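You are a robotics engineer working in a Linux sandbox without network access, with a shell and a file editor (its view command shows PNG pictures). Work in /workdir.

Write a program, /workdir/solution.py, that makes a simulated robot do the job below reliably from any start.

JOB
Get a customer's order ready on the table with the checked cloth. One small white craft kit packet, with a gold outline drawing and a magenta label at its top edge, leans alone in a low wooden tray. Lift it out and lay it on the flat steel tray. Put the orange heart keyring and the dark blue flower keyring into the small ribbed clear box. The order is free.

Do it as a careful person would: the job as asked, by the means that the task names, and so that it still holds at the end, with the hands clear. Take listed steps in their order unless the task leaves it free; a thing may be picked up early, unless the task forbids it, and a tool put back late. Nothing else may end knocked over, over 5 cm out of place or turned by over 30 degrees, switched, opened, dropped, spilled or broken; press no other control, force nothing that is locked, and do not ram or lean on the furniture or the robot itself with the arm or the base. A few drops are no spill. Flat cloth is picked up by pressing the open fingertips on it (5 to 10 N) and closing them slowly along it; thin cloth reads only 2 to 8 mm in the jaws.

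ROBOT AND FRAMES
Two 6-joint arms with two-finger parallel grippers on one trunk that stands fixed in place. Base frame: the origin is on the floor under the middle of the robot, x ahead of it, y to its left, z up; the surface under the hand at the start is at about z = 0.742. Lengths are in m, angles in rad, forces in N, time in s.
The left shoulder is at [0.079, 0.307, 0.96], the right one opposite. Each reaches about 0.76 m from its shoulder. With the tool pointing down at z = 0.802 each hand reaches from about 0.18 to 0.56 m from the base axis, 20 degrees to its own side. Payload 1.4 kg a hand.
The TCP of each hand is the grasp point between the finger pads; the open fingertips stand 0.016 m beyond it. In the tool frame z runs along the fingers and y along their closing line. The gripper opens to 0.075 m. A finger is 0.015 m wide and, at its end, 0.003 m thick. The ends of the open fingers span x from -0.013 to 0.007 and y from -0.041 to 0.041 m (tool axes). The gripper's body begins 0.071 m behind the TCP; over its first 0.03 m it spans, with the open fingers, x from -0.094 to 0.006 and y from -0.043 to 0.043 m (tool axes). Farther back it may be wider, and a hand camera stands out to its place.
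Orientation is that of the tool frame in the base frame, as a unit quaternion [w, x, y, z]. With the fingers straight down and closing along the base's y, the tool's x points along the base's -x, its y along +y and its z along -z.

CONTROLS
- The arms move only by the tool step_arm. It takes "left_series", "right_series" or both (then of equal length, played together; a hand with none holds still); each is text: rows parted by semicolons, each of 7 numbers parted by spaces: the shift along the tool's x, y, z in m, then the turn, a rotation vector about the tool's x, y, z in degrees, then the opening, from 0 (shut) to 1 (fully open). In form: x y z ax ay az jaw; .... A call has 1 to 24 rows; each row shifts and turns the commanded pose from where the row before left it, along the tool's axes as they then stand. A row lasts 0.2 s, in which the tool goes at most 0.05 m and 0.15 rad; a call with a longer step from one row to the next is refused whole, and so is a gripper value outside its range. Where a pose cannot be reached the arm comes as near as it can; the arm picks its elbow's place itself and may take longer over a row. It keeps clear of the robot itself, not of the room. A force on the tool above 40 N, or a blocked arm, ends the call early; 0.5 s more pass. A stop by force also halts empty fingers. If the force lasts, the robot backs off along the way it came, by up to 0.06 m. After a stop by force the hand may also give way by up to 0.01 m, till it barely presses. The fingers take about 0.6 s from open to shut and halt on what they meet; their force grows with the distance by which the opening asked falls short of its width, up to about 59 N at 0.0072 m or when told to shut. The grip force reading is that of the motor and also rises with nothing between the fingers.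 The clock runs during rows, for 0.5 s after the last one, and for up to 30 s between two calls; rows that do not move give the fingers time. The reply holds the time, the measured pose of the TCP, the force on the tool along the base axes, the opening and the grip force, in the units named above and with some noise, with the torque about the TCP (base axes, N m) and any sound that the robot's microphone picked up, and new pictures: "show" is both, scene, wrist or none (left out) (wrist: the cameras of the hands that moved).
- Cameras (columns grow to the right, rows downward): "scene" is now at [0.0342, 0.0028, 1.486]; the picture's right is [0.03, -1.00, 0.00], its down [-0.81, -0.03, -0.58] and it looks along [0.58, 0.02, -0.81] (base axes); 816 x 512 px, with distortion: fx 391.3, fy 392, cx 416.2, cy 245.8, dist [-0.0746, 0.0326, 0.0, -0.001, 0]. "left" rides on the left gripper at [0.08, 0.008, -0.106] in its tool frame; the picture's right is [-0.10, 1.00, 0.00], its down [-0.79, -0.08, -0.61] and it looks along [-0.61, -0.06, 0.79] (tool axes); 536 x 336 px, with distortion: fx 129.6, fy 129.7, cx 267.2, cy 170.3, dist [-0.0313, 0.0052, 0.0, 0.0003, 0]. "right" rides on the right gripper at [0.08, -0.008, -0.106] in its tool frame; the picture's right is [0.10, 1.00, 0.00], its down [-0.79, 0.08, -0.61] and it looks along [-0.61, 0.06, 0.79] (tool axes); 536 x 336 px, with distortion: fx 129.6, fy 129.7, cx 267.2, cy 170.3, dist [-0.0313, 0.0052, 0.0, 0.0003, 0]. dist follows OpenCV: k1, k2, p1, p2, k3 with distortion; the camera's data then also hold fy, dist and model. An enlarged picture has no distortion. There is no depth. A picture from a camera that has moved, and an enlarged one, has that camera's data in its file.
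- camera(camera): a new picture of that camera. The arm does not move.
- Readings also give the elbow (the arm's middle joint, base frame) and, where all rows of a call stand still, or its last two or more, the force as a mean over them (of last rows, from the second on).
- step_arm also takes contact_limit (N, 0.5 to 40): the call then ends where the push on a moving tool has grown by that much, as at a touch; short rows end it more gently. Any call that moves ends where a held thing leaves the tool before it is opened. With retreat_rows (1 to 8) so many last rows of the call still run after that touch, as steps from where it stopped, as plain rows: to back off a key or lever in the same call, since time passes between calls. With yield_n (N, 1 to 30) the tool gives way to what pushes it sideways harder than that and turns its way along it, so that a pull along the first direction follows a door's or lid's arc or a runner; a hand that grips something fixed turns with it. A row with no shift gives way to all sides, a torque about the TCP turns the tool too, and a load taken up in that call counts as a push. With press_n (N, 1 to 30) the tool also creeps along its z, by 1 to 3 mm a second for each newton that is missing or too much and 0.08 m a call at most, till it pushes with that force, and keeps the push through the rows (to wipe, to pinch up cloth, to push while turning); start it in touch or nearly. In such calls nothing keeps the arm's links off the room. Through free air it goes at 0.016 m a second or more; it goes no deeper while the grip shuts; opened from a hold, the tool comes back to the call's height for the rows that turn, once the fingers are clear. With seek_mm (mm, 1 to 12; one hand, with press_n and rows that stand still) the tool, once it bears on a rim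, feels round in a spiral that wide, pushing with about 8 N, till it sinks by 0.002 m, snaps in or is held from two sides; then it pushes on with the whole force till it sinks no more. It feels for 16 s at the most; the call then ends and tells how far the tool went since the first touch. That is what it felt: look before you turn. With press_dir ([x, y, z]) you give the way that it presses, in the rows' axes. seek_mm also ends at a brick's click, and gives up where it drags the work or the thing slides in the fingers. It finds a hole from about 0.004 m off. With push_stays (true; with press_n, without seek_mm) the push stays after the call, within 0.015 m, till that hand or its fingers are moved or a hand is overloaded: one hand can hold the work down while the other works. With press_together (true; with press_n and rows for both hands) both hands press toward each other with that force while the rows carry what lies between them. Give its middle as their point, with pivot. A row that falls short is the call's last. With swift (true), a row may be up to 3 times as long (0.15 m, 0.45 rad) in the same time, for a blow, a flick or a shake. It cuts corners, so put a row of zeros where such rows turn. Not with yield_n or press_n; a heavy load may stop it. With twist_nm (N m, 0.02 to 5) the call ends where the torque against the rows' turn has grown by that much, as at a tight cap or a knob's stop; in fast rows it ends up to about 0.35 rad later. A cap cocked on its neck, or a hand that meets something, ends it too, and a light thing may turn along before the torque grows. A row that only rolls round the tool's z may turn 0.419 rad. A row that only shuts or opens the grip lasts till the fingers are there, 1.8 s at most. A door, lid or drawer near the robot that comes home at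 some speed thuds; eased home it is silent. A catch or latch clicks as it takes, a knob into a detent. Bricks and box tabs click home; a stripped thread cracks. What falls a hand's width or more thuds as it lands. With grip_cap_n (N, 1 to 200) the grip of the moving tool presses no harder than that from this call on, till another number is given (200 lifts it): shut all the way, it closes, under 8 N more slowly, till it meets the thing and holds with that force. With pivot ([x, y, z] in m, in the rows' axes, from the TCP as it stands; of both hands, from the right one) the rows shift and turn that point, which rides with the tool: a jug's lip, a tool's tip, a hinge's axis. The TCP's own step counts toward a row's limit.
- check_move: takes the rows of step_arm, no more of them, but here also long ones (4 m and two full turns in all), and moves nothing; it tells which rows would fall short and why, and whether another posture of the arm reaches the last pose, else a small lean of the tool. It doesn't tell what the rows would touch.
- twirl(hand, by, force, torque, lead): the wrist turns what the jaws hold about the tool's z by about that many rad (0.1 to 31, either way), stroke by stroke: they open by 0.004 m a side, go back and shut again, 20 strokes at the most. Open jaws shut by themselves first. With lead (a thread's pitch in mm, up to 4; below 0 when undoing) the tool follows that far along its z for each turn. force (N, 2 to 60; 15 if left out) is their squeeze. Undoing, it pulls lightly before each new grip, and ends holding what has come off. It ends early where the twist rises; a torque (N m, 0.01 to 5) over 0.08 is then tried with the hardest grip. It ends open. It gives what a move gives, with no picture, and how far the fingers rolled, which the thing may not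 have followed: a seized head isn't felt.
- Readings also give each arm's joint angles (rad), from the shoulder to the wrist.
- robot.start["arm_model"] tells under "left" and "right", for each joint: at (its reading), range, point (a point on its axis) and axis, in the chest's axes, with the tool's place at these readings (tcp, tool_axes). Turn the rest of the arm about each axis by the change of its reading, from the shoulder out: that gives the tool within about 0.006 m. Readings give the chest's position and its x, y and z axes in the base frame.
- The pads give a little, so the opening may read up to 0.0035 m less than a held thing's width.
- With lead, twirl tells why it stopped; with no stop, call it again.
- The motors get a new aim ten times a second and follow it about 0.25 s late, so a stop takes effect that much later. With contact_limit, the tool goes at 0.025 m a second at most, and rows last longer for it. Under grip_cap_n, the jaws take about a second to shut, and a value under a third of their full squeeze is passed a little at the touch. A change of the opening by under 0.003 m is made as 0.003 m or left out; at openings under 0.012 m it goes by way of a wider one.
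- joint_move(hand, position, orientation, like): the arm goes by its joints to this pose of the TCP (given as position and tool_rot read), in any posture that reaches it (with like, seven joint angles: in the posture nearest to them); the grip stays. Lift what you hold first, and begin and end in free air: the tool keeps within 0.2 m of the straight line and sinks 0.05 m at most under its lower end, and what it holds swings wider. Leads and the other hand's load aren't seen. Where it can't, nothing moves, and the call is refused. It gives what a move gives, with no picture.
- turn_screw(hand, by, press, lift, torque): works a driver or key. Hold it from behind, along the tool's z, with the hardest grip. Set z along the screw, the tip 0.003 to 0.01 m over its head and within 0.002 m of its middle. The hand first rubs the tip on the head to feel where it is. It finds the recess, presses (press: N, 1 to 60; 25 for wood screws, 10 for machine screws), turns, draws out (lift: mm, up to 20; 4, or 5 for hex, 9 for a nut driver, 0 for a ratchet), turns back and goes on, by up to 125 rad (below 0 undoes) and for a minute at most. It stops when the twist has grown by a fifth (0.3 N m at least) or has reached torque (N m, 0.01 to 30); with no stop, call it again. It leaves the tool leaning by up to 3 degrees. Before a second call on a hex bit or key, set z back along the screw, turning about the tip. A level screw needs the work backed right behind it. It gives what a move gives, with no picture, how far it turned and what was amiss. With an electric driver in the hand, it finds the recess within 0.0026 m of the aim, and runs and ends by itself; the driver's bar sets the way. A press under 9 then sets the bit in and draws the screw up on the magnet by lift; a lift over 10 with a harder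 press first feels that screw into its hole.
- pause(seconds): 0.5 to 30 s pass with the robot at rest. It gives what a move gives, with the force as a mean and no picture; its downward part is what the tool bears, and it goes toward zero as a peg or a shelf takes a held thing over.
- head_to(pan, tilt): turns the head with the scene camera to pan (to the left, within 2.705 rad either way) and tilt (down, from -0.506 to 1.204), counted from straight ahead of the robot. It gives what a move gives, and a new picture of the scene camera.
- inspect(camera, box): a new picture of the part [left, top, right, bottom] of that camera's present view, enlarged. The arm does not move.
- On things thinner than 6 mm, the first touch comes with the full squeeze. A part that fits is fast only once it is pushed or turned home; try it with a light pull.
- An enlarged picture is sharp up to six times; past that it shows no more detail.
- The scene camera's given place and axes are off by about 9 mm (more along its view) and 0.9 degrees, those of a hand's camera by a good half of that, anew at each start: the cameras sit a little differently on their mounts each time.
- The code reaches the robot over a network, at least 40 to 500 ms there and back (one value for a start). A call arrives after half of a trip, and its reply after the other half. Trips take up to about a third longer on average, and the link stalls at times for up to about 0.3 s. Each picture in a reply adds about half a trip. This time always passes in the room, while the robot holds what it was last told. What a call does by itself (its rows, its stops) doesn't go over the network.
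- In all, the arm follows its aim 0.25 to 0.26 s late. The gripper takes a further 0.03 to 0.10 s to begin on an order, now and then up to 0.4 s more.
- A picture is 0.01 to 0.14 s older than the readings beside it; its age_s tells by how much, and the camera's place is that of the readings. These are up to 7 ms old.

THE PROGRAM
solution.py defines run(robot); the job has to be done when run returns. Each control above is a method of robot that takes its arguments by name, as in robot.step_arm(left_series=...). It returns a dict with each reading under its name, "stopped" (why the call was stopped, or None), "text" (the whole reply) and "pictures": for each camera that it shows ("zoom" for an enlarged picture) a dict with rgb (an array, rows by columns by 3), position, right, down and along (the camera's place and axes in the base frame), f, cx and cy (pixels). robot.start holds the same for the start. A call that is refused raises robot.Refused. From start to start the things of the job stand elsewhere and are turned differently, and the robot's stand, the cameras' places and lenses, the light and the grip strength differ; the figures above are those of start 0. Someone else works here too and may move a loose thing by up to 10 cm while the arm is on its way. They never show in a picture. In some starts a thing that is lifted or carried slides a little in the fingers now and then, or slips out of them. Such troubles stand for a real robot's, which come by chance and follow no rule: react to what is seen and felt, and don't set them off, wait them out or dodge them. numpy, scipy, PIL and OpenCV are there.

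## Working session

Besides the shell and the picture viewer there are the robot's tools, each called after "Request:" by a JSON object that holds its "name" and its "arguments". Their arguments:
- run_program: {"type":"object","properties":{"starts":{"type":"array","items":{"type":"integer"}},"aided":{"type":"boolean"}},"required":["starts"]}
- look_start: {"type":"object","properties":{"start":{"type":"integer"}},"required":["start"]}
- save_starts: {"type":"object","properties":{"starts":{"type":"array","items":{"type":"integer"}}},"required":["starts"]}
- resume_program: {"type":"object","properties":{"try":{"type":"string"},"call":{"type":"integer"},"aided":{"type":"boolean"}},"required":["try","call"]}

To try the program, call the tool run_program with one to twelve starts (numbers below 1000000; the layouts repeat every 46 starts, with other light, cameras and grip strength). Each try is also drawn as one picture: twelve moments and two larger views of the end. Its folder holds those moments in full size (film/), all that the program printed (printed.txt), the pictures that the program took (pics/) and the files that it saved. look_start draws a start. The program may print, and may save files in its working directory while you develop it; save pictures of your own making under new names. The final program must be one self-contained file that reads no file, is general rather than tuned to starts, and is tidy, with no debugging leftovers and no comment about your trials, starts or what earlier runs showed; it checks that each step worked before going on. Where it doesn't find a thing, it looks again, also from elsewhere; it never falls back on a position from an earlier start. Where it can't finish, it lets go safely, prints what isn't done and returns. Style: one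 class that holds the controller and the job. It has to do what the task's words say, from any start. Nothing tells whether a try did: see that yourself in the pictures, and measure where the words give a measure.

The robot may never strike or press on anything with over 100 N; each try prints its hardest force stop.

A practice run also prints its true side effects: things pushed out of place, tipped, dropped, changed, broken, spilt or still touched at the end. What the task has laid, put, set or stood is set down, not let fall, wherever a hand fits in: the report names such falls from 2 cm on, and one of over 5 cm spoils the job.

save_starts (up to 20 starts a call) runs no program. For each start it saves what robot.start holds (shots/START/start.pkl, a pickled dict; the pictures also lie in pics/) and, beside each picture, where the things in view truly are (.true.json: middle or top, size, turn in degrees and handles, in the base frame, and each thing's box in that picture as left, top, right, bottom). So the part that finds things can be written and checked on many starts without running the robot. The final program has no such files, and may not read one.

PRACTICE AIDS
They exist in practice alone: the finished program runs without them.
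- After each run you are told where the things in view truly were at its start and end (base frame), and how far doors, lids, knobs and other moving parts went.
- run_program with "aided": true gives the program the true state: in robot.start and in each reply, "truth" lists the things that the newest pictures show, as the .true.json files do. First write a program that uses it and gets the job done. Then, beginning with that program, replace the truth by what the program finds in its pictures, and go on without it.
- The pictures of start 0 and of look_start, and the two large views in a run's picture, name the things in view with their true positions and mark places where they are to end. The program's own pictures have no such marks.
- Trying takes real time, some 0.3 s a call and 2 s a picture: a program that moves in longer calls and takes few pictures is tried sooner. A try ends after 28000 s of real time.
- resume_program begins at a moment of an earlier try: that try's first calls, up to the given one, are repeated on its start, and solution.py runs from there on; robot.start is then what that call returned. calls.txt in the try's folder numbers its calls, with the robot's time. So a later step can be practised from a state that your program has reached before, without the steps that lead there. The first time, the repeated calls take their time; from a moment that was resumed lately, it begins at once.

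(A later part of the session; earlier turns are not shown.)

```bash
cd /workdir && cat src/c_job.py | head -520
```

```text
# ---------------------------------------------------------------- the controller and the job

HANDS = ("left", "right")
PARKED = {"left": Pose(np.array([0.27, 0.47, 0.98]), pointing_down(0, 0)),
          "right": Pose(np.array([0.2, -0.52, 0.98]), pointing_down(-1.0, 0))}
AHEAD = np.array([0.5, 0.03, TABLE])         # the middle of the area that is searched for the steel tray
SMALL_THINGS = np.array([-0.02, -0.24, 0])   # the middle of the free cloth, from the steel tray
BERTH = 0.022                                # by how much the fingers open wider than a keyring
PRESS = 0.024                                # how far under a surface the soft arm aims, to press with about 10 N
EDGE_ON = np.array([[1.0, 0, 0], [0, 0, 1], [0, -1, 0]])   # tool axes, in the packet's, that grip its top edge
TOP_EDGE = np.array([0, -PACKET[1], -PACKET[2] / 2])
LOW_EDGE = np.array([0, PACKET[1], -PACKET[2]])
# Blocks that the fingers keep out of, each with its middle from the steel tray and its size:
# the stands at the back, and the air off the table's near edge and off its right edge.
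BOUNDS = [((0.45, 0), (0.3, 1, 0.5)), ((-0.477, 0), (0.3, 1, 0.004)), ((0, -0.766), (1, 0.3, 0.004))]


class Order:
    """Positions are in the frame of the cloth's grid, except for commands, which are in that of the readings."""

    def __init__(self, robot):
        self.robot, self.reading = robot, robot.start
        self.setbacks = (RuntimeError, ValueError, cv2.error, robot.Refused)
        self.arm = {hand: arm_of(robot.start, hand) for hand in HANDS}
        self.command = {hand: self.read(hand) for hand in HANDS}
        self.opening = dict.fromkeys(HANDS, SPAN)
        self.errors = {hand: np.zeros(15) for hand in HANDS}
        self.mount = carried(view_of(robot.start["pictures"]["right"]), inverse(self.read("right")))
        self.sightings, self.stowed = [], set()
        self.way_out = {hand: [] for hand in HANDS}
        self.pan = self.scene = self.correction = self.phase = None
        self.bounds = self.tray = self.hold = self.unseen = None
        self.site = AHEAD

    # ------------------------------------------------------------ readings and moves

    def call(self, control, **arguments):
        reply = getattr(self.robot, control)(**arguments)
        if "right_position" in reply:
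            self.reading = reply
        return reply

    def read(self, hand):
        w, x, y, z = self.reading[hand + "_tool_rot"]
        return Pose(np.array(self.reading[hand + "_position"]), Rotation.from_quat([x, y, z, w]).as_matrix())

    def joints(self, hand):
        return np.array(self.reading[hand + "_joint angles"])[JOINTS]

    def tool(self, hand):
        return true_tool(self.arm[hand], self.errors[hand], self.joints(hand))

    def joints_for(self, hand, goal, near=None):
        """The joint readings at which the tool truly is at the goal; None if there are none."""
        arm, errors = self.arm[hand], self.errors[hand]
        goal = shifted(goal, -errors[6:9])
        q = posture(arm, goal) if near is None else solve(arm, goal, near + errors[:6])
        return None if q is None else q - errors[:6]

    def ease(self, hand, goal):
        return leeway(self.arm[hand], self.joints_for(hand, goal))

    def play(self, hand, poses, **options):
        """Commands the poses one after the other, in as many rows as the tool and the joints need."""
        arm, rows = self.arm[hand], []
        q = solve(arm, self.command[hand], self.joints(hand))
        for pose in poses:
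            start, last, q = self.command[hand], q, solve(arm, pose, self.joints(hand) if q is None else q)
            swing = 0 if q is None or last is None else np.abs(q - last).max()
            count = 1 + int(max(norm(pose.p - start.p) / 0.045, norm(rotvec(start.R.T @ pose.R)) / 0.14, swing / 0.15))
            for k in range(1, count + 1):
                after = blend(start, pose, k / count)
                step, self.command[hand] = chain(inverse(self.command[hand]), after), after
                rows.append(" ".join(f"{value:.5f}" for value in (*step.p, *np.degrees(rotvec(step.R)),
                                                                  self.opening[hand] / SPAN)))
        for first in range(0, len(rows), 24):
            reply = self.call("step_arm", **{hand + "_series": ";".join(rows[first:first + 24])}, **options)
            if reply["stopped"] or "out of reach" in reply["text"]:
                self.anchor()
                raise RuntimeError(f"the {hand} hand was stopped: {reply['stopped'] or 'out of reach'}")

    def anchor(self):
        """Commands both hands to where they are, as a stop leaves their commands in doubt."""
        for hand in HANDS:
            self.command[hand] = self.read(hand)
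            with suppress(self.robot.Refused):
                self.call("joint_move", hand=hand, position=self.reading[hand + "_position"],
                          orientation=self.reading[hand + "_tool_rot"], like=self.reading[hand + "_joint angles"])

    def follow(self, hand, goals, pace=0.04):
        """Moves along straight lines through the goals, with each joint led by as much as it trails."""
        arm, here, q = self.arm[hand], self.tool(hand), self.joints(hand)
        commanded = solve(arm, self.command[hand], q)
        lead, poses = np.zeros(6) if commanded is None else np.clip(commanded - q, -4 * SLACK, 4 * SLACK), []
        for goal in goals:
            count = 1 + int(max(norm(goal.p - here.p) / pace, norm(rotvec(here.R.T @ goal.R)) / 0.13))
            for k in range(1, count + 1):
                last, q = q, self.joints_for(hand, blend(here, goal, k / count), q)
                if leeway(arm, q) < -0.15:
                    raise RuntimeError(f"the {hand} hand can't reach that far")
                way = np.sign(q - last)
                lead = np.where((np.abs(q - last) > 0.0025) & (way * lead < SLACK), way * SLACK, lead)
                poses.append(forward(arm, np.clip(q + lead, arm.limits[:, 0] + 0.01, arm.limits[:, 1] - 0.01))[0])
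            here = goal
        self.play(hand, poses)

    def settle(self, hand, goal, within=0.0015, pace=0.04):
        """Moves straight to the goal and corrects until the tool is there."""
        for _ in range(4):
            self.follow(hand, [goal], pace)
            here = self.tool(hand)
            off, askew = norm(goal.p - here.p), norm(rotvec(here.R.T @ goal.R))
            if off < within and askew < 0.02:
                break
        if off > 0.012 or askew > 0.15:
            raise RuntimeError(f"the {hand} hand doesn't get to its place")

    def travel(self, hand, goal):
        """Moves to the goal by turning the joints evenly, never under the straight line or out to the stands."""
        start, end, here = self.joints(hand), self.joints_for(hand, goal), self.tool(hand).p
        if leeway(self.arm[hand], end) < -0.05:
            raise RuntimeError(f"the {hand} hand can't reach that far")
        farthest, poses = max(here[0], goal.p[0], self.site[0] + 0.04), []
        for part in np.linspace(0, 1, 2 + int(np.abs(end - start).max() / 0.1))[1:]:
            (x, y, z), R = true_tool(self.arm[hand], self.errors[hand], start + part * (end - start))
            poses.append(Pose(np.array([min(x, farthest), y, max(z, here[2] + part * (goal.p[2] - here[2]))]), R))
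        self.follow(hand, poses)

    def rise(self, hand, z):
        here = self.tool(hand)
        if here.p[2] < z - 0.005:
            self.follow(hand, [shifted(here, (z - here.p[2]) * UP)])

    def grip(self, hand, opening, force=20):
        """Sets the fingers and returns how far apart they come to rest."""
        self.opening[hand] = min(opening, SPAN)
        self.play(hand, [self.command[hand]], grip_cap_n=force)
        return self.reading[hand + "_opening"]

    def slide(self, touch, end):
        """Presses the right fingertips on a flat thing and takes it along."""
        self.settle("right", shifted(touch, 0.012 * UP), 0.003)
        self.follow("right", [shifted(touch, -PRESS * UP), shifted(end, -PRESS * UP)], 0.005)
        self.rise("right", end.p[2] + 0.07)

    def holding(self):
        """Whether the right fingers are shut and press on something."""
        return (self.opening["right"] == 0 and self.grip("right", 0, 25) > 0.003
                and self.reading["right_finger_force"] > 5)

    def set_down(self):
        """Lowers what the right hand still holds until it rests, and lets it go."""
        if self.holding():
            fall = self.tool("right").p[2] - TABLE - TIP
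            with suppress(RuntimeError):
                self.play("right", [shifted(self.command["right"], -fall * UP)], contact_limit=8)
            self.way_out["right"] = [chain(self.tool("right"), Pose(-0.05 * UP, np.eye(3)))]
            self.grip("right", self.reading["right_opening"] + 0.016)

    def park(self, hand):
        way, self.way_out[hand] = self.way_out[hand], []
        if way:
            self.follow(hand, way, 0.02)
        if norm(self.tool(hand).p - PARKED[hand].p) > 0.05:
            self.rise(hand, TABLE + 0.13)
            self.travel(hand, PARKED[hand])

    # ------------------------------------------------------------ looking

    def enlarged(self, camera, view, correction, centres, half):
        """A picture of the cubes about the centres, from the camera whose true view and correction are given."""
        corners = np.reshape(centres, (-1, 1, 3)) + half * (2 * np.array(list(np.ndindex(2, 2, 2))) - 1)
        pixels, size = project(view, corners.reshape(-1, 3)), np.array(view.rgb.shape[1::-1])
        low = np.clip(pixels.min(0), 0, size - 40)
        high = np.clip(pixels.max(0), low + 40, size)
        reply = self.call("inspect", camera=camera, box=[int(value) for value in (*low, *high)])
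        return carried(view_of(reply["pictures"]["zoom"]), correction)

    def scene_look(self, centre, half):
        return self.enlarged("scene", self.scene, self.correction, centre, half)

    def cloth_look(self):
        self.park("right")
        return self.scene_look(self.site + SMALL_THINGS, [0.2, 0.24, 0.01])

    def aim_head(self, pan):
        """Turns the head and finds the true pose of its camera from the cloth."""
        self.pan, nominal = None, view_of(self.call("head_to", pan=pan, tilt=0.95)["pictures"]["scene"])
        centre = np.array([0.56, -0.15, TABLE])
        view = self.enlarged("scene", nominal, Pose(np.zeros(3), np.eye(3)), centre, [0.22, 0.22, 0])
        found = register(view, centre, 0.22, self.phase)
        if found is None:
            raise RuntimeError("the checked cloth isn't in sight")
        self.phase, self.correction = found[1], chain(found[0], inverse(view))
        self.pan, self.scene = pan, carried(nominal, self.correction)

    def sight(self):
        """Takes a picture with the right hand; returns its view and its correction, and notes where it is."""
        nominal, q = view_of(self.call("camera", camera="right")["pictures"]["right"]), self.joints("right")
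        view = nominal._replace(**true_camera(self.arm["right"], self.errors["right"], q, self.mount)._asdict())
        ahead = view.p[:2] + 0.08 * view.R[:2, 2]
        centre = np.clip(ahead, self.site[:2] + [-0.05, -0.3], self.site[:2] + [0.02, -0.2])
        found = register(view, centre, 0.16, self.phase, self.tool("right").p)
        if found is not None:
            view = found[0]
            self.sightings.append((q, view))
        return view, chain(view, inverse(nominal)), found is not None

    def hand_look(self, centre, half):
        """An enlarged picture from the right hand, which also refines the errors of its readings."""
        view, correction, sure = self.sight()
        if sure:
            self.errors["right"] = fit_errors(self.arm["right"], self.mount, self.sightings, self.errors["right"])
        return self.enlarged("right", view, correction, centre, half)

    def calibrate(self):
        """Shows the cloth to the right hand from several sides and works out the errors of its readings."""
        down = [((-0.08, -0.22, 0.13), pointing_down(1.0, 0.1)), ((-0.04, -0.28, 0.14), pointing_down(0.6, 0.5)),
                ((-0.04, -0.28, 0.14), pointing_down(-0.6, 0.5)), ((-0.08, -0.22, 0.13), pointing_down(-1.0, 0.1))]
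        level = [((-0.04, -0.2, 0.16), packet_axes(0.4, 0.4) @ EDGE_ON),
                 ((-0.04, -0.12, 0.18), packet_axes(0.95, 0.35) @ EDGE_ON),
                 ((-0.06, -0.07, 0.16), packet_axes(0.1, 0.5) @ EDGE_ON)]
        places = find_charms(self.cloth_look(), self.site + SMALL_THINGS)
        for offset, R in level[::-1] + down[::-1]:
            with suppress(RuntimeError):
                self.travel("right", Pose(self.site + offset, R))
            self.sight()
        if len(self.sightings) < 4:
            raise RuntimeError("the right hand doesn't see enough of the cloth")
        errors = fit_errors(self.arm["right"], self.mount, self.sightings)
        views = [view._replace(**true_camera(self.arm["right"], errors, q, self.mount)._asdict())
                 for q, view in self.sightings]
        errors[6:8] += CHECK * squares_off(views, places)
        self.errors["right"], self.errors["left"][6:9] = errors, errors[6:9]

    def see_tray(self):
        tray = find_tray(self.scene_look(self.site, [0.26, 0.24, 0]), self.phase, self.site, 0.14, self.tray)
        if tray is None:
            raise RuntimeError("the steel tray isn't in sight")
        self.tray = tray

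    def prepare(self):
        """Takes the steel tray's first place as the site that the table's layout is reckoned from."""
        self.park("right")
        self.park("left")
        self.see_tray()
        self.site, self.sightings = lying(self.tray).p, []
        self.bounds = [(np.r_[self.site[:2] + middle, 0], size) for middle, size in BOUNDS]
        self.calibrate()

    # ------------------------------------------------------------ the keyrings

    def loose_charms(self, view, box):
        return {name: place for name, place in find_charms(view, self.site + SMALL_THINGS).items()
                if gap_to(box, BOX, [lying(place).p]) > 0}

    def see_small_things(self):
        """The box and the keyrings outside it; the hand looks for the box if the head doesn't see it."""
        centre, view = self.site + SMALL_THINGS, self.cloth_look()
        box = find_box(view, self.phase, centre, 0.18)
        if box is None:
            centre, self.opening["right"] = centre + [-0.02, -0.07, 0], SPAN
            self.travel("right", Pose(centre + [0, -0.08, 0.17], pointing_down(-np.pi / 2, 0.1)))
            box = find_box(self.hand_look(centre, [0.15, 0.15, 0]), self.phase, centre, 0.1)
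        if box is None:
            raise RuntimeError("the clear box isn't in sight")
        return box, self.loose_charms(view, box)

    def reach_merit(self, pose, opening, blocks):
        """Rates a pose on the table by the ease of reaching it and by the room about the hand."""
        points = placed(pose, hand_points(opening))
        room = sum(min(gap_to(*block, points), 0.012) for block in blocks)
        return 60 * room + ease_merit(min(self.ease("right", pose), self.ease("right", shifted(pose, 0.08 * UP))))

    def choose_pinch(self, charm, place, blocks):
        return max(pinches(charm), key=lambda pinch: pinch[2] + self.reach_merit(
            chain(lying(place), pinch[0]), pinch[1] + BERTH, blocks))[:2]

    def drag_charm(self, charm, place, blocks):
        """Draws a keyring away from what it lies next to, with the shut fingertips on top of it."""
        outline = placed(lying(place), charm_points(charm))
        way = max((spin(angle) @ [0.03, 0, 0] for angle in ROUND[::8]),
                  key=lambda way: min(gap_to(*block, outline + way) for block in blocks))
        touch = max(touches(lying(place).p + 0.007 * UP), key=lambda pose: self.reach_merit(pose, 0, blocks))
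        self.opening["right"] = 0
        self.travel("right", shifted(touch, 0.07 * UP))
        self.slide(touch, shifted(touch, way))

    def see_charm(self, charm, expected):
        """A keyring's place as the hand sees it; the head's word counts once it has twice shown it at one place."""
        place = find_charm(self.hand_look(lying(expected).p, [0.07, 0.07, 0]), charm, expected, 0.09)
        if place is not None:
            return place
        last, self.unseen = self.unseen, expected
        if last is None or norm(last[:2] - expected[:2]) > 0.005:
            raise RuntimeError(f"the {charm.name} isn't where it was")
        return expected

    def pick_charm(self, charm, place, blocks):
        """Takes a keyring off the cloth; returns its outline in the tool frame."""
        for _ in range(5):
            pinch, width = self.choose_pinch(charm, place, blocks)
            goal = chain(lying(place), pinch)
            cramped = min(gap_to(*block, placed(goal, hand_points(width + BERTH))) for block in blocks) < 0
            if cramped:
                self.drag_charm(charm, place, blocks)
            else:
                self.opening["right"] = width + BERTH
                self.travel("right", shifted(goal, 0.07 * UP))
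            expected, place = place, self.see_charm(charm, place)
            moved, turned = norm(place[:2] - expected[:2]), abs(wrap(place[2] - expected[2], 2 * np.pi))
            if not cramped and moved < 0.008 and turned < 0.25:
                break
        else:
            raise RuntimeError(f"the fingers find no room about the {charm.name}")
        goal = chain(lying(place), pinch)
        self.settle("right", shifted(goal, 0.014 * UP))
        self.follow("right", [shifted(goal, -0.003 * UP)], 0.006)
        if self.tool("right").p[2] > goal.p[2] + 0.008:
            raise RuntimeError("the fingers came down on something")
        gap = self.grip("right", 0)
        if abs(gap - width) > 0.004:
            self.grip("right", gap + 0.012)
            raise RuntimeError(f"the fingers missed the {charm.name}")
        return placed(chain(inverse(self.tool("right")), lying(place)), charm_points(charm))

    def choose_drop(self, box, load, opening):
        """The pose in the box's frame that leaves room at its walls, is easily reached and keeps the load level."""
        def merit(drop):
            pose = chain(lying(box), drop[0])
            fit = 100 * min(drop[1], 0.007) - 10 * np.ptp(load @ pose.R[2])
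            return fit + self.reach_merit(pose, opening, self.bounds)

        return max(drops(load, opening), key=merit)[0]

    def look_into(self, box):
        return self.hand_look(lying(box).p + 0.02 * UP, [0.08, 0.08, 0.02])

    def drop_charm(self, load, box):
        """Lets the held keyring go low in the box; returns where the box stands.

        The fingers narrow again on their way out, so that they can't take the box along.
        """
        width = self.reading["right_opening"]
        opening = width + 0.007
        self.rise("right", self.tool("right").p[2] + 0.075)
        for _ in range(3):
            drop = self.choose_drop(box, load, opening)
            self.travel("right", chain(lying(box, TABLE + 0.062), drop))
            view, expected = self.look_into(box), box
            box = find_box(view, self.phase, expected, 0.03)
            if box is None:
                box = find_box(view, self.phase, expected, 0.12)
            if box is None:
                raise RuntimeError("the clear box isn't where it was")
            change = np.r_[box[:2] - expected[:2], wrap(box[2] - expected[2], np.pi / 2)]
            if norm(change[:2]) < 0.02:
                break
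        else:
            raise RuntimeError("the clear box doesn't stay in one place")
        box = expected + change / 2
        goal = chain(lying(box), drop)
        self.settle("right", shifted(goal, 0.05 * UP), 0.002)
        if abs(self.reading["right_opening"] - width) > 0.004:
            raise RuntimeError("the keyring has slid in the fingers")
        self.follow("right", [goal], 0.012)
        if norm(self.tool("right").p - goal.p) > 0.009:
            raise RuntimeError("the keyring catches on the box")
        self.grip("right", opening)
        self.follow("right", [shifted(goal, 0.015 * UP)], 0.015)
        self.grip("right", width - 0.004)
        self.follow("right", [shifted(goal, 0.08 * UP)], 0.015)
        return box

    def put_back(self, pose):
        """Sets a held keyring down where it was taken."""
        self.rise("right", pose.p[2] + 0.075)
        self.travel("right", shifted(pose, 0.075 * UP))
        self.follow("right", [shifted(pose, 0.002 * UP)], 0.012)
        self.grip("right", self.reading["right_opening"] + 0.012)

    def stow(self, charm):
        """Sees to it that the keyring lies in the box."""
        self.set_down()
        box, places = self.see_small_things()
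        if charm.name not in places:
            if charm.name in self.stowed:
                return
            self.opening["right"] = SPAN
            self.travel("right", chain(lying(box, TABLE + 0.1), self.choose_drop(box, np.zeros((1, 3)), 0.04)))
            places = self.loose_charms(self.hand_look(self.site + SMALL_THINGS, [0.2, 0.2, 0]), box)
        self.stowed.discard(charm.name)
        place = places.pop(charm.name, None)
        if place is not None:
            others = [(np.r_[placed(lying(other), [0.008, 0, 0])[:2], other[2]], (0.032, 0.022, 0.008))
                      for other in places.values()]
            load = self.pick_charm(charm, place, [(box, BOX), (self.tray, TRAY)] + others + self.bounds)
            taken = self.tool("right")
            try:
                box = self.drop_charm(load, box)
            finally:
                if self.holding():
                    self.put_back(taken)
        if not shows_in_box(self.look_into(box), charm, box):
            raise RuntimeError(f"the {charm.name} doesn't show in the box")
        self.stowed.add(charm.name)

    # ------------------------------------------------------------ the packet

    def see_packet(self, guesses=(), ties=None):
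        """The packet's pose, looked for about the guesses or else all around the trays; None if it doesn't show."""
        if guesses:
            view = self.scene_look([placed(guess, np.r_[LABEL, BORDER]) for guess in guesses], 0.025)
        else:
            view = self.scene_look(self.site + [0, 0.07, 0.06], [0.22, 0.33, 0.05])
        return find_packet(view, guesses, ties)

    def push_up(self, packet):
        """The left hand pushes the packet's lower half in until its top edge stands clear, and stays there."""
        heading = packet_angles(packet)[0]
        rest, inward = placed(packet, TOP_EDGE), spin(heading) @ [-1, 0, 0]
        finger = hung(placed(packet, [-0.006, 0.075, 0]), [0, 0, TIP], pointing_down(heading - np.pi / 2, 0.35))
        floor = placed(packet, LOW_EDGE)[2]

        def ties(pose):
            corners = placed(pose, LOW_EDGE + [[PACKET[0], 0, 0], [-PACKET[0], 0, 0]])
            return np.r_[500 * (corners[:, 2] - floor), 200 * (placed(inverse(pose), rest)[2] - TOP_EDGE[2])]

        self.opening["left"] = 0
        self.travel("left", shifted(finger, 0.12 * UP))
        self.way_out["left"] = [shifted(finger, 0.01 * UP), shifted(finger, 0.12 * UP)]
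        self.follow("left", [shifted(finger, 0.03 * UP)])
        self.follow("left", [finger], 0.01)
        pushed, wanted = 0, 0.035
        while pushed < 0.11:
            pushed += wanted
            self.follow("left", [shifted(finger, pushed * inward)], 0.008)
            feet = [placed(packet, LOW_EDGE) + share * wanted * inward for share in (0, 0.4, 0.8, 1.2)]
            packet = self.see_packet([hung(foot, LOW_EDGE, packet_axes(heading, np.arctan2(
                (rest - foot)[2], (rest - foot) @ inward))) for foot in feet], ties)
            if packet is None:
                raise RuntimeError("the packet isn't in sight beside the left hand")
            clear = norm(placed(packet, TOP_EDGE) - rest)
            if clear > 0.045:
                return packet
            wanted = max(0.75 * (0.05 - clear), 0.008)
        raise RuntimeError("the packet doesn't slide up its support")

    def take_packet(self, packet):
        """The right hand takes the packet by its top edge, and the left one withdraws."""
        packet = self.push_up(packet)
        self.hold = Pose(TOP_EDGE + [0.01, 0.018, 0], spin(np.radians(-10)) @ EDGE_ON)
        axes = packet_axes(packet_angles(packet)[0], np.radians(15))
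        goal = chain(hung(placed(packet, TOP_EDGE), TOP_EDGE, axes), self.hold)
        near, far = shifted(goal, -0.05 * goal.R[:, 2]), Pose(goal.p + [-0.08, -0.18, 0.02], spin(-0.6) @ goal.R)
        self.opening["right"] = 0.066
        self.travel("right", far)
        self.way_out["right"] = [near, far]
        self.follow("right", [near])
        self.settle("right", shifted(goal, -0.03 * goal.R[:, 2]), 0.002)
        self.settle("right", goal, 0.002, 0.01)
        self.grip("right", 0, 25)
        if not self.holding():
            raise RuntimeError("the fingers missed the packet")
        self.way_out["left"] = [shifted(self.tool("left"), [-0.03, 0, 0.12] + 0.06 * axes[:, 1] * [1, 1, 0])]

    def see_hold(self):
        """Feels and looks how the packet sits in the right hand; returns its pose."""
        if not self.holding():
            raise RuntimeError("the packet has slid out of the fingers")
        packet = chain(self.tool("right"), inverse(self.hold))
        packet = self.see_packet([packet]) or packet
        self.hold = chain(inverse(packet), self.tool("right"))
        return packet

    def lay_packet(self):
        """Swings the held packet over the steel tray, sets its far edge down and lets the near one down."""
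        self.park("left")
        heading = np.degrees(packet_angles(self.see_hold())[0])
        way = [((0.015, 0.2, 0.218), 90, 10), ((-0.015, 0.15, 0.218), 60, 10), ((-0.03, 0.08, 0.213), 30, 12),
               ((-0.025, -0.005, 0.198), 0, 18)]
        self.way_out["right"] = []
        self.follow("right", [chain(Pose(self.site + at, packet_axes(*np.radians(angles))), self.hold)
                              for at, *angles in way if angles[0] < max(heading, 0) + 15], 0.025)
        foot = placed(lying(self.tray), [PACKET[1] - 0.006, 0.002, TRAY[2] - 0.001])
        leaning = hung(foot, LOW_EDGE, packet_axes(self.tray[2], np.radians(25)))
        for height in (0.06, 0.02):
            self.settle("right", chain(shifted(leaning, height * UP), self.hold), 0.004, 0.025)
            self.see_hold()
        self.settle("right", chain(leaning, self.hold), 0.003, 0.008)

        def lowered(part, opening):
            packet = hung(foot, LOW_EDGE, packet_axes(self.tray[2], np.radians(25 - 20.5 * part)))
            R = packet_axes(self.tray[2], np.radians(25 + 25 * part))
            edge = placed(packet, [self.hold.p[0], -PACKET[1], -PACKET[2]])
            return Pose(edge + R @ [0, 0.011, opening / 2], R @ spin(np.radians(-10 + 15 * part)) @ EDGE_ON)

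        self.way_out["right"] = [lowered(1, 0.05), shifted(lowered(1, 0.05), [-0.025, 0, 0.003])]
        for opening in (0.02, 0.035, 0.05):
            self.opening["right"] = opening
            self.follow("right", [lowered(0, opening)], 0.004)
        self.follow("right", [lowered(part, 0.05) for part in np.linspace(0.1, 1, 10)], 0.01)
        self.follow("right", self.way_out["right"][1:], 0.005)
        self.way_out["right"] = []

    def slide_packet(self, packet):
        """Slides a packet that lies askew to the middle of the steel tray, with the open fingertips on it."""
        turn = spin(wrap(self.tray[2] - packet_angles(packet)[0], np.pi))

        def moved(touch):
            return Pose(lying(self.tray, packet.p[2]).p + turn @ (touch.p - packet.p), turn @ touch.R)

        def merit(touch):
            ease = min(self.ease("right", touch), self.ease("right", moved(touch)))
            return ease_merit(ease) - 3 * abs(touch.R[:, 1] @ packet.R[:, 2]) - 0.3 * touch.R[0, 0] - touch.R[2, 2]

        touch = max(touches(packet.p), key=merit)
        self.opening["right"] = SPAN
        self.travel("right", shifted(touch, 0.12 * UP))
```

```bash
cd /workdir && sed -n 520,600p src/c_job.py; cat dev/hook.py; cat sm.py; cat src/b2_plan.py
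```

```text
        self.travel("right", shifted(touch, 0.12 * UP))
        self.slide(touch, moved(touch))

    def find_free_packet(self):
        """Takes both hands away and looks for the packet."""
        if self.opening["right"] == 0:
            self.grip("right", 0.055)
        self.park("right")
        self.park("left")
        self.see_tray()
        packet = self.see_packet()
        if packet is None:
            raise RuntimeError("the packet isn't in sight")
        return self.see_packet([packet]) or packet

    def serve_packet(self):
        """Sees to it that the packet lies flat in the middle of the steel tray."""
        for _ in range(5):
            if self.holding():
                self.lay_packet()
            packet = self.find_free_packet()
            heading, slope = packet_angles(packet)
            off = norm(packet.p[:2] - self.tray[:2])
            if packet.R[2, 2] > 0.98 and off < 0.02 and abs(wrap(heading - self.tray[2], np.pi)) < 0.17:
                return
            if slope > 0.5 and abs(heading - np.pi / 2) < 0.25:
                self.take_packet(packet)
            elif packet.R[2, 2] > 0.9 and off < 0.13:
                self.slide_packet(packet)
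            else:
                raise RuntimeError("the packet lies where the hands can't get at it")
        raise RuntimeError("the packet doesn't come to lie on the steel tray")

    # ------------------------------------------------------------ the job

    def attempt(self, step, *arguments):
        """Tries a step several times, with the head turned another way now and then; tells whether it got done."""
        for pan in (0, 0, 0, -0.2, 0.2, 0):
            try:
                if pan != self.pan and not self.holding():
                    self.park("right")
                    self.aim_head(pan)
                step(*arguments)
                return True
            except self.setbacks as setback:
                print("Setback:", setback)
        for retreat in (self.set_down, lambda: self.park("right"), lambda: self.park("left")):
            with suppress(*self.setbacks):
                retreat()
        return False

    def fulfil(self):
        tasks = {f"putting the {charm.name} into the box": (self.stow, charm) for charm in (HEART, FLOWER)}
        tasks["laying the packet on the steel tray"] = (self.serve_packet,)
        undone = list(tasks)
        if self.attempt(self.prepare):
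            for _ in range(2):
                undone = [name for name, task in tasks.items() if not self.attempt(*task)]
        for name in undone:
            print("Not done:", name)


def run(robot):
    Order(robot).fulfil()


# ======== dev hook
import pickle, sys, traceback
np.set_printoptions(precision=1, suppress=True, linewidth=220)
_LOG = []; _SET = 0
def print(*a):
    global _SET
    if a and a[0] == 'Setback:':
        _SET += 1
        if _SET > 7: raise KeyError('too many setbacks')
    with open('log.txt', 'a') as f: f.write(' '.join(str(x) for x in a) + '\n')
def _where():
    f, names = sys._getframe(2), []
    while f:
        if f.f_code.co_name in vars(Order) and f.f_code.co_name not in ('call', 'fulfil', 'play', 'enlarged'): names.append(f.f_code.co_name)
        f = f.f_back
    return names
_call = Order.call
def _logged(self, control, **kw):
    r = _call(self, control, **kw); names = _where(); self.count = getattr(self, 'count', 0) + 1
    if control == 'step_arm':
        h = 'left' if 'left_series' in kw else 'right'; P = self.tool(h)
        print(self.count, '%.0fs' % r['time_s'], '<'.join(names[:3]), h[0], 1e3 * P.p, 'F', np.round(r[h + '_ft_force']), 'open %.1f %.0fN' % (1e3 * r[h + '_opening'], r[h + '_finger_force']), '',
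              ' '.join(l for l in r['text'].split('\n') if not l.startswith(('time', 'left_', 'right_', 'chest', 'head', 'right joints', 'left joints', 'truth', 'stops so far')))[:200])
    if r.get('pictures'):
        _LOG.append(dict(tag=getattr(self, 'tag', None) or ([n for n in names if n not in ('scene_look', 'hand_look')] or ['?'])[0], n=self.count, r={k: v for k, v in self.reading.items() if k not in ('pictures', 'truth')}, pics=r['pictures'], truth=r.get('truth'),
                         state=dict(errors={k: v.copy() for k, v in self.errors.items()}, phase=self.phase, tray=self.tray, correction=None if self.correction is None else tuple(self.correction))))
        self.truth = {**getattr(self, 'truth', {}), **{t['name']: t for t in r.get('truth') or [] if t['centre'][2] < .9 or 'small batik' in t['name']}}
    return r
Order.call = _logged
def _note(self, tag):
    self.tag = tag; P = self.tool('right')
    self.scene_look(P.p + .07 * P.R[:, 2], [.17, .17, .03]) if tag != 'end' else self.scene_look(lying(self.tray).p - [0, .04, 0], [.2, .38, .03]); self.tag = None
    t = self.truth.get('bird small batik kit')
    if t: print('   NOTE', tag, 1e3 * np.array(t['centre']), t['yaw'], t.get('tilt'))
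Order.note = _note
def _wrap(name, show):
    old = globals()[name]
    def new(*a, **k):
        r = old(*a, **k); print('  ', name, 'None' if r is None else show(r, *a)); return r
    globals()[name] = new
_pl = lambda r, *a: np.r_[1e3 * r[:2], np.degrees(r[2])]
for _n in ('find_tray', 'find_box'): _wrap(_n, _pl)
_wrap('find_charm', lambda r, v, c, *a: c.name.split()[-2] + str(_pl(r)))
_wrap('squares_off', lambda r, *a: r)
_wrap('find_packet', lambda r, v, *a: '%s %s %s' % (1e3 * placed(r, [.009, 0, -.0035]), np.degrees(packet_angles(r)), np.round(100 * np.array(track_packet(v, r)[1:]))))
def _fit(x, arm, mount, S, *a):
    res = np.array([1e3 * wrap(s.p - true_camera(arm, x, q, mount).p, CHECK) for q, s in S])
    return 'n%d dq %s base %s cam %s %s res %s last %s' % (len(S), np.degrees(x[:6]), 1e3 * x[6:9], np.degrees(x[9:12]), 1e3 * x[12:], np.abs(res).max(0), res[-1])
_wrap('fit_errors', _fit)
_settle = Order.settle
def _settled(self, hand, goal, *a, **k):
    _settle(self, hand, goal, *a, **k); P = self.tool(hand); print('   settled', 1e3 * (P.p - goal.p), np.degrees(rotvec(P.R @ goal.R.T)), 'q', np.round(np.degrees(self.joints(hand))))
Order.settle = _settled
_jf = Order.joints_for
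def _jfl(self, hand, goal, near=None):
    q = _jf(self, hand, goal, near)
    if near is not None and leeway(self.arm[hand], q) < -0.0: print('   LEEWAY %.2f' % leeway(self.arm[hand], q), hand, '<'.join(_where()[1:4]), None if q is None else np.round(np.degrees(q)))
    return q
Order.joints_for = _jfl
_run = run
def run(robot):
    o = Order(robot)
    if 'k' not in MODE: o.stow = lambda charm: None
    if 'p' not in MODE: o.serve_packet = lambda: None
    try: o.fulfil(); o.note('end')
    except Exception: print(traceback.format_exc())
    finally: pickle.dump(_LOG, open('log.pkl', 'wb'))

_wrap('shows_in_box', lambda r, *a: r)
_fb = find_box
def find_box(view, *a):
    if 'h' in MODE and view.p[2] > 1.3: print('   (head blinded)'); return None
    return _fb(view, *a)
# sm.py runs... : compact summary
import sys,glob,re
for run in sys.argv[1:]:
    f=glob.glob(f'{run}/**/log.txt',recursive=True)
    if not f: print(run,'no log');continue
    L=open(f[0]).read().split('\n');o=[]
    for l in L:
        if l.startswith(('Setback','Traceback','Not done')) or 'Error' in l: o.append('  '+l[:170])
        elif 'fit_errors n' in l and not any('fit_' in x for x in o): o.append('  '+re.sub(' +',' ',l))
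        elif re.search(r'find_(tray|box|packet) None',l): o.append(l)
        elif re.match(r'\d+ \d+s',l) and re.search(r'N +\S',l): o.append('  '+re.sub(' +',' ',l)[:230])
        elif 'NOTE end' in l or 'NOTE footed' in l: o.append(l)
    print(run);print('\n'.join(o))

# ---------------------------------------------------------------- room for the hand

LEANS = np.radians([2, 12, 22, 32, 40])


def hand_points(opening):
    """Points on the outside of a gripper, in its tool frame."""
    depth = np.linspace(0, 0.072, 13)
    back = np.interp(depth, [0, 0.02, 0.04, 0.06, 0.072], [-0.005, -0.023, -0.041, -0.064, -0.094])
    thick = np.interp(depth, [0, 0.02, 0.04, 0.06, 0.072], [0.003, 0.007, 0.012, 0.019, 0.024])
    fingers = [[x, side * (opening / 2 + t), TIP - d] for d, b, t in zip(depth, back, thick)
               for x in np.linspace(0.007, b, 4) for side in (1, -1)]
    rail = [[x, y, -0.063] for x in np.linspace(-0.094, 0.007, 5) for y in np.linspace(-0.05, 0.05, 5)]
    camera = [[0.085 + x, y, -0.115 + z] for x in (-0.018, 0.018) for y in (-0.026, 0.026) for z in (-0.018, 0.018)]
    return np.array(fingers + rail + camera)


def lying(place, z=TABLE):
    """The pose of a thing that lies at (x, y, yaw)."""
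    return Pose(np.r_[place[:2], z], spin(place[2]))


def gap_to(place, size, points):
    """The least distance of the points from a block that stands on the table; below 0 inside it."""
    excess = np.abs(placed(inverse(lying(place)), points)) - size
    return (np.linalg.norm(np.maximum(excess, 0), axis=1) + np.minimum(excess.max(1), 0)).min()


def ease_merit(ease):
    """Rates the leeway of the joints: none is bad, and more than 0.15 rad is no better."""
    return 5 * min(ease, 0.15) + 40 * min(ease - 0.02, 0)


def charm_points(charm):
    """The outline of a keyring with its ring, in its own frame."""
    ring = [charm.ring, 0] + RING * np.c_[np.cos(ROUND), np.sin(ROUND)]
    flat = np.r_[charm.outline[::5], ring[::15]]
    return np.c_[flat, np.full(len(flat), 0.0035)]


def pinches(charm):
    """Ways to take a keyring off the table: the tool's pose in its frame, its width there, a rating."""
    for closing, aside, width, rating in charm.grips:
        middle = spin(np.radians(closing)) @ [0, aside, 0]
        for heading in np.radians([closing - 90, closing + 90]):
            for lean in LEANS:
                R = pointing_down(heading, lean)
                ahead, behind = min(0.0045 / np.tan(lean), 0.012 * np.cos(lean)), 0.0045 * np.tan(lean)
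                corner = middle + spin(heading) @ [(behind - ahead) / 2, 0, 0]
                yield hung(corner, [0.007, 0, TIP], R), width, rating - 3 * (lean - 0.25) ** 2


def touches(point):
    """Ways to set the fingertips down on a point."""
    return [hung(point, [0.007, 0, TIP], pointing_down(heading, lean)) for heading in ROUND[::10] for lean in LEANS[1:]]


def drops(load, opening):
    """Ways to hold a load (points in the tool frame) low in the box: the tool's pose in it, and the room left."""
    points = np.r_[load, hand_points(opening)]
    for heading in np.arange(4) * np.pi / 2:
        for lean in LEANS:
            R = pointing_down(heading, lean)
            local = points @ R.T
            bottom = local[:, 2].min()
            inside = local[local[:, 2] - bottom < BOX[2] - DROP + 0.004, :2]
            middle = (inside.max(0) + inside.min(0)) / 2
            yield Pose(np.r_[-middle, DROP - bottom], R), BOX[0] - 0.002 - np.ptp(inside, axis=0).max() / 2


def packet_axes(heading, slope):
    """The packet's axes when it runs from its top edge towards the heading, downhill by the slope."""
    return spin(heading - np.pi / 2) @ rot([-slope, 0, 0])


def packet_angles(pose):
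    """The heading and the slope of a packet."""
    x, y, z = pose.R[:, 1]
    return np.arctan2(y, x), -np.arcsin(z)


def hung(point, local, R):
    """The pose with the axes R whose own point local lies at the given point."""
    return Pose(point - R @ local, R)
```

```bash
cd /workdir && cat src/a_geom.py
```

```text
"""Gets an order ready: the leaning packet onto the steel tray, two keyrings into the clear box.

The checked cloth is the measuring grid: its lines give the true pose of every camera, and with
that the true pose of the right hand. Things are found in the pictures before every step.
"""
from collections import namedtuple
from contextlib import suppress

import cv2
import numpy as np
from scipy import ndimage
from scipy.optimize import least_squares
from scipy.spatial.transform import Rotation

TABLE = 0.742                      # height of the cloth
CHECK = 0.0461                     # spacing of its lines
TRAY = (0.150, 0.100, 0.018)       # half length, half width, height
BOX = (0.0425, 0.0425, 0.050)
PACKET = (0.100, 0.1275, 0.007)    # half width, half length, thickness
TIP = 0.016                        # fingertips beyond the TCP
SPAN = 0.075                       # widest opening
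DROP = 0.012                       # height over the table at which a keyring is let go in the box
JOINTS = [0, 1, 3, 4, 5, 6]        # the joints that move
SLACK = np.array([0.003, 0.010, 0.006, 0.004, 0.004, 0.004])   # by how much each trails its command
UP = np.array([0.0, 0.0, 1.0])

Pose = namedtuple("Pose", "p R")
View = namedtuple("View", "rgb p R K dist")
Arm = namedtuple("Arm", "at limits points axes tool")


# ---------------------------------------------------------------- geometry

def rot(vector):
    return Rotation.from_rotvec(vector).as_matrix()


def rotvec(matrix):
    return Rotation.from_matrix(matrix).as_rotvec()


def spin(angle):
    return rot(angle * UP)


def norm(vector):
    return float(np.linalg.norm(vector))


def wrap(value, period):
    return (value + period / 2) % period - period / 2


def chain(a, b):
    """Pose b, given in the frame of a, in the frame that a is given in."""
    return Pose(a.p + a.R @ b.p, a.R @ b.R)


def inverse(a):
    return Pose(-a.R.T @ a.p, a.R.T)


def placed(pose, points):
    """Points, given in the frame of the pose, in the frame that the pose is given in."""
    return pose.p + np.asarray(points) @ pose.R.T


def shifted(pose, shift):
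    return Pose(pose.p + shift, pose.R)


def blend(a, b, part):
    return Pose(a.p + part * (b.p - a.p), a.R @ rot(part * rotvec(a.R.T @ b.R)))


def pointing_down(yaw, lean):
    """Tool axes with the fingers down and their tips leaning out towards the heading yaw."""
    return spin(yaw) @ rot([0, -lean, 0]) @ np.diag([-1.0, 1.0, -1.0])


def grid_search(score, start, spans, steps):
    """The best of score(rows of parameters) on a grid about start, and its score."""
    axes = [s + np.arange(-round(w / d), round(w / d) + 1) * d for s, w, d in zip(start, spans, steps)]
    grid = np.stack(np.meshgrid(*axes, indexing="ij"), -1).reshape(-1, len(axes))
    values = np.concatenate([score(part) for part in np.array_split(grid, 1 + len(grid) // 200)])
    return grid[values >= values.max() - 1e-9].mean(0), values.max()


# ---------------------------------------------------------------- kinematics

def arm_of(start, hand):
    model, chest = start["arm_model"][hand], np.array(start["chest position"])
    axes = np.array(model["axis"])[JOINTS]
    tool = Pose(chest + model["tcp"], Rotation.from_matrix(np.array(model["tool_axes"]).T).as_matrix())
    return Arm(np.array(model["at"])[JOINTS], np.array(model["range"])[JOINTS],
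               chest + np.array(model["point"])[JOINTS], axes / np.linalg.norm(axes, axis=1)[:, None], tool)


def forward(arm, q):
    """The tool's pose at the joint angles q, and the Jacobian there."""
    R, t, points, axes = np.eye(3), np.zeros(3), [], []
    for point, axis, turn in zip(arm.points, arm.axes, rot(arm.axes * (q - arm.at)[:, None])):
        points.append(R @ point + t)
        axes.append(R @ axis)
        t, R = t + R @ (point - turn @ point), R @ turn
    pose = chain(Pose(t, R), arm.tool)
    return pose, np.r_[np.cross(axes, pose.p - np.array(points)).T, np.array(axes).T]


def solve(arm, goal, q):
    """Joint angles near q that reach the goal, their limits aside; None if it is too far."""
    weight = np.array([1, 1, 1, 0.2, 0.2, 0.2])
    for _ in range(40):
        pose, jacobian = forward(arm, q)
        error = weight * np.r_[goal.p - pose.p, rotvec(goal.R @ pose.R.T)]
        if norm(error) < 2e-5:
            return q
        J = weight[:, None] * jacobian
        step = J.T @ np.linalg.solve(J @ J.T + 1e-5 * np.eye(6), error)
        q = q + step * min(1, 0.4 / np.abs(step).max())
    return None


def posture(arm, goal):
    """The joint angles for the goal that are farthest from their limits; None if it is too far."""
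    middle = arm.limits.mean(1)
    found = [solve(arm, goal, np.array([0, 0.6, 1.6, 0.3, 1.57, roll])) for roll in (0, -1.6, 1.6)]
    return max((q if q is None else middle + wrap(q - middle, 2 * np.pi) for q in found), key=lambda q: leeway(arm, q))


def leeway(arm, q):
    """The least angle left to a joint's limit; a stretched elbow counts as such a limit."""
    if q is None:
        return -np.inf
    return min((q - arm.limits[:, 0]).min(), (arm.limits[:, 1] - q).min(), 0.3 * (q[2] - 0.55))


def true_tool(arm, errors, q):
    """The tool's true pose at the joint readings q.

    The errors are six offsets of the readings, the shift of the base against the cloth's grid,
    and the turn and shift of the hand's camera on its mount.
    """
    return shifted(forward(arm, q + errors[:6])[0], errors[6:9])


def true_camera(arm, errors, q, mount):
    return chain(true_tool(arm, errors, q), Pose(mount.p + errors[12:], rot(errors[9:12]) @ mount.R))


def fit_errors(arm, mount, sightings, errors=None):
    """The errors that explain where the cloth showed the camera to be, at some joint readings.

    The cloth repeats itself, so a first fit goes by turns and heights alone; that tells the square.
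    """
    spread = np.repeat([0.05, 0.01, 0.004, 0.01, 0.006], [6, 2, 1, 3, 3])

    def misses(x, weights):
        rows = []
        for q, seen in sightings:
            camera = true_camera(arm, x, q, mount)
            rows.append(np.r_[1000 * wrap(seen.p - camera.p, CHECK * np.array([1, 1, 9])),
                              170 * rotvec(seen.R @ camera.R.T)])
        return np.r_[(weights * np.array(rows)).ravel(), x / spread]

    weights = np.ones((len(sightings), 6))
    if errors is None:
        errors = least_squares(misses, np.zeros(15), args=(weights * [0, 0, 1, 1, 1, 1],), loss="soft_l1").x
        off = misses(errors, weights)[:-15].reshape(-1, 6)[:, :2] / 1000
        errors[6:8] = np.angle(np.exp(2j * np.pi * off / CHECK).sum(0)) * CHECK / (2 * np.pi)
    else:
        weights[-1] = 3
    return least_squares(misses, errors, args=(weights,), loss="soft_l1").x


# ---------------------------------------------------------------- cameras

def view_of(picture):
    R = Rotation.from_matrix(np.c_[picture["right"], picture["down"], picture["along"]]).as_matrix()
    K = np.array([[picture["f"], 0, picture["cx"]], [0, picture.get("fy", picture["f"]), picture["cy"]], [0, 0, 1.0]])
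    return View(picture["rgb"], np.array(picture["position"], float), R, K,
                np.array(picture.get("dist", np.zeros(5)), float))


def carried(view, motion):
    """The view with its camera moved by a rigid motion of the base frame."""
    return view._replace(**chain(motion, view)._asdict())


def project(view, points):
    local = (np.asarray(points, float) - view.p) @ view.R
    depth = np.maximum(local[..., 2], 1e-4)
    x, y = local[..., 0] / depth, local[..., 1] / depth
    k1, k2, p1, p2, _ = view.dist
    r2 = np.minimum(x * x + y * y, 9)
    gain = 1 + k1 * r2 + k2 * r2 * r2
    u = x * gain + 2 * p1 * x * y + p2 * (r2 + 2 * x * x)
    v = y * gain + 2 * p2 * x * y + p1 * (r2 + 2 * y * y)
    return np.stack([u * view.K[0, 0] + view.K[0, 2], v * view.K[1, 1] + view.K[1, 2]], -1)


def at_height(origin, directions, z):
    return origin + directions * (z - origin[2]) / np.minimum(directions[..., 2:], -1e-6)


def sample(view, points):
    """The colours at a 2-D array of points in space, and which of them are in the picture."""
    pixels = np.clip(project(view, points), -1e4, 1e4).astype(np.float32)
    inside = ((pixels > 1) & (pixels < np.array(view.rgb.shape[1::-1]) - 2)).all(-1)
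    colours = cv2.remap(view.rgb.astype(np.float32), pixels, None, cv2.INTER_LINEAR, borderMode=cv2.BORDER_REPLICATE)
    return colours, inside


def patch(centre, half, z, step=0.001):
    """A level square of points, rows along x and columns along y."""
    ticks = np.arange(-half, half + step / 2, step)
    x, y = np.meshgrid(centre[0] + ticks, centre[1] + ticks, indexing="ij")
    return np.stack([x, y, np.full(x.shape, z)], -1)


def whitened(view):
    """The view without its colour cast, for a picture that shows mostly the cloth."""
    cast = np.median(view.rgb.reshape(-1, 3), axis=0) + 1
    return view._replace(rgb=view.rgb * (cast.mean() / cast))


def hue_mask(rgb, low, high, saturation):
    hsv = cv2.cvtColor(np.asarray(rgb, np.float32) / 255, cv2.COLOR_RGB2HSV)
    return (hsv[..., 0] > low) & (hsv[..., 0] < high) & (hsv[..., 1] > saturation) & (hsv[..., 2] > 0.07)


# ---------------------------------------------------------------- the cloth as a measuring grid

def cloth_strokes(view, centre, half):
    """Short straight pieces of the cloth's lines: the axis each keeps constant, and its two ends."""
    points = patch(centre, half, TABLE)
    colours, usable = sample(view, points)
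    soft = cv2.GaussianBlur(colours, (0, 0), 4)
    usable &= np.ptp(soft, axis=2) < 0.3 * (soft.max(2) + 5)
    usable = ndimage.minimum_filter(usable, 9)
    families, ends = [], []
    for axis in (0, 1):
        grey, where, ok = (np.moveaxis(a, axis, 0) for a in (colours.mean(2), points, usable))
        fine, wide = ndimage.gaussian_filter(grey, (1.0, 2.0)), ndimage.gaussian_filter(grey, (1.8, 2.0))
        dim, bright = np.sort([np.roll(fine, 7, 0), np.roll(fine, -7, 0)], axis=0)
        line = ok & (wide < np.roll(wide, 1, 0)) & (wide <= np.roll(wide, -1, 0))
        line &= (fine < 0.8 * dim) & (dim > 0.7 * bright) & (dim > 18)
        line[:8] = line[-8:] = False
        i, j = np.nonzero(line)
        labels = cv2.connectedComponents(line.astype(np.uint8))[1][i, j]
        before, here, after = wide[i - 1, j], wide[i, j], wide[i + 1, j]
        found = where[i, j]
        found[:, axis] += 0.0005 * (before - after) / (before - 2 * here + after + 1e-9)
        for label in np.nonzero(np.bincount(labels) >= 18)[0]:
            run = found[labels == label]
            run = run[np.argsort(run[:, 1 - axis])][2:-2]
            for piece in np.array_split(run, max(1, len(run) // 30)):
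                along = piece[:, 1 - axis] - piece[:, 1 - axis].mean()
                fit = np.polyfit(along, piece[:, axis], 1)
                if abs(fit[0]) < 0.4 and np.std(piece[:, axis] - np.polyval(fit, along)) < 0.0006:
                    piece[:, axis] = np.polyval(fit, along)
                    families.append(axis)
                    ends.append(piece[[0, -1]])
    return np.array(families, int), np.array(ends).reshape(-1, 2, 3)


def squared_up(families, directions):
    """The turn of the camera that sets the strokes along the base's axes, and which strokes agree."""
    units = directions / np.linalg.norm(directions, axis=2, keepdims=True)
    normals = np.cross(units[:, 0], units[:, 1])
    length = np.linalg.norm(normals, axis=1)
    weight, turn = np.sqrt(length / np.median(length)), np.zeros(3)

    def slant(x):
        return (normals @ rot(x).T)[np.arange(len(families)), 1 - families] / length

    for scale in (0.06, 0.02, 0.008):
        turn = least_squares(lambda x: np.r_[weight * slant(x), 0.02 * x], turn, loss="cauchy", f_scale=scale).x
    return rot(turn), np.abs(slant(turn)) < 0.03


def register(view, centre, half, phase=None, pivot=None):
    """The view with its camera where the cloth shows it to be, and the phase of the cloth's lines.

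    A wrongly turned camera is taken to have turned about the pivot. None if too little cloth shows.
    """
    for _ in range(2):
        families, ends = cloth_strokes(view, centre, half)
        if np.bincount(families, minlength=2).min() < 6:
            return None
        turn, agree = squared_up(families, ends - view.p)
        families, ends = families[agree], ends[agree]
        if np.bincount(families, minlength=2).min() < 6:
            return None
        directions, index = (ends - view.p) @ turn.T, np.arange(len(families))
        p = view.p.copy() if pivot is None else pivot + turn @ (view.p - pivot)
        weight = 1 / np.maximum((directions ** 2).sum(2) / (p[2] - TABLE), 0.15)
        weight /= weight.max()

        def across(origin, towards):
            return at_height(origin, towards, TABLE)[index, :, families]

        heights = p[2] + np.arange(-0.03, 0.0301, 0.0005)
        waves = np.array([(weight * np.exp(2j * np.pi * across(np.r_[p[:2], z], directions) / CHECK)).sum(1)
                          for z in heights]) @ np.eye(2)[families]
        best = np.abs(waves).sum(1).argmax()
        seen = np.angle(waves[best]) * CHECK / (2 * np.pi)
        phase = seen if phase is None else phase
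        p = np.r_[p[:2] - wrap(seen - phase, CHECK), heights[best]]

        def misses(x):
            off = across(p + x[3:], directions @ rot(x[:3]).T) - phase[families][:, None]
            return (1000 * weight * wrap(off, CHECK)).ravel()

        fit = least_squares(misses, np.zeros(6), loss="cauchy", f_scale=0.4, x_scale=[1, 1, 1, 0.2, 0.2, 0.2])
        view, pivot = view._replace(p=p + fit.x[3:], R=rot(fit.x[:3]) @ turn @ view.R), None
    return (view, phase) if np.mean(np.abs(fit.fun / weight.ravel()) < 1.5) > 0.8 else None
```

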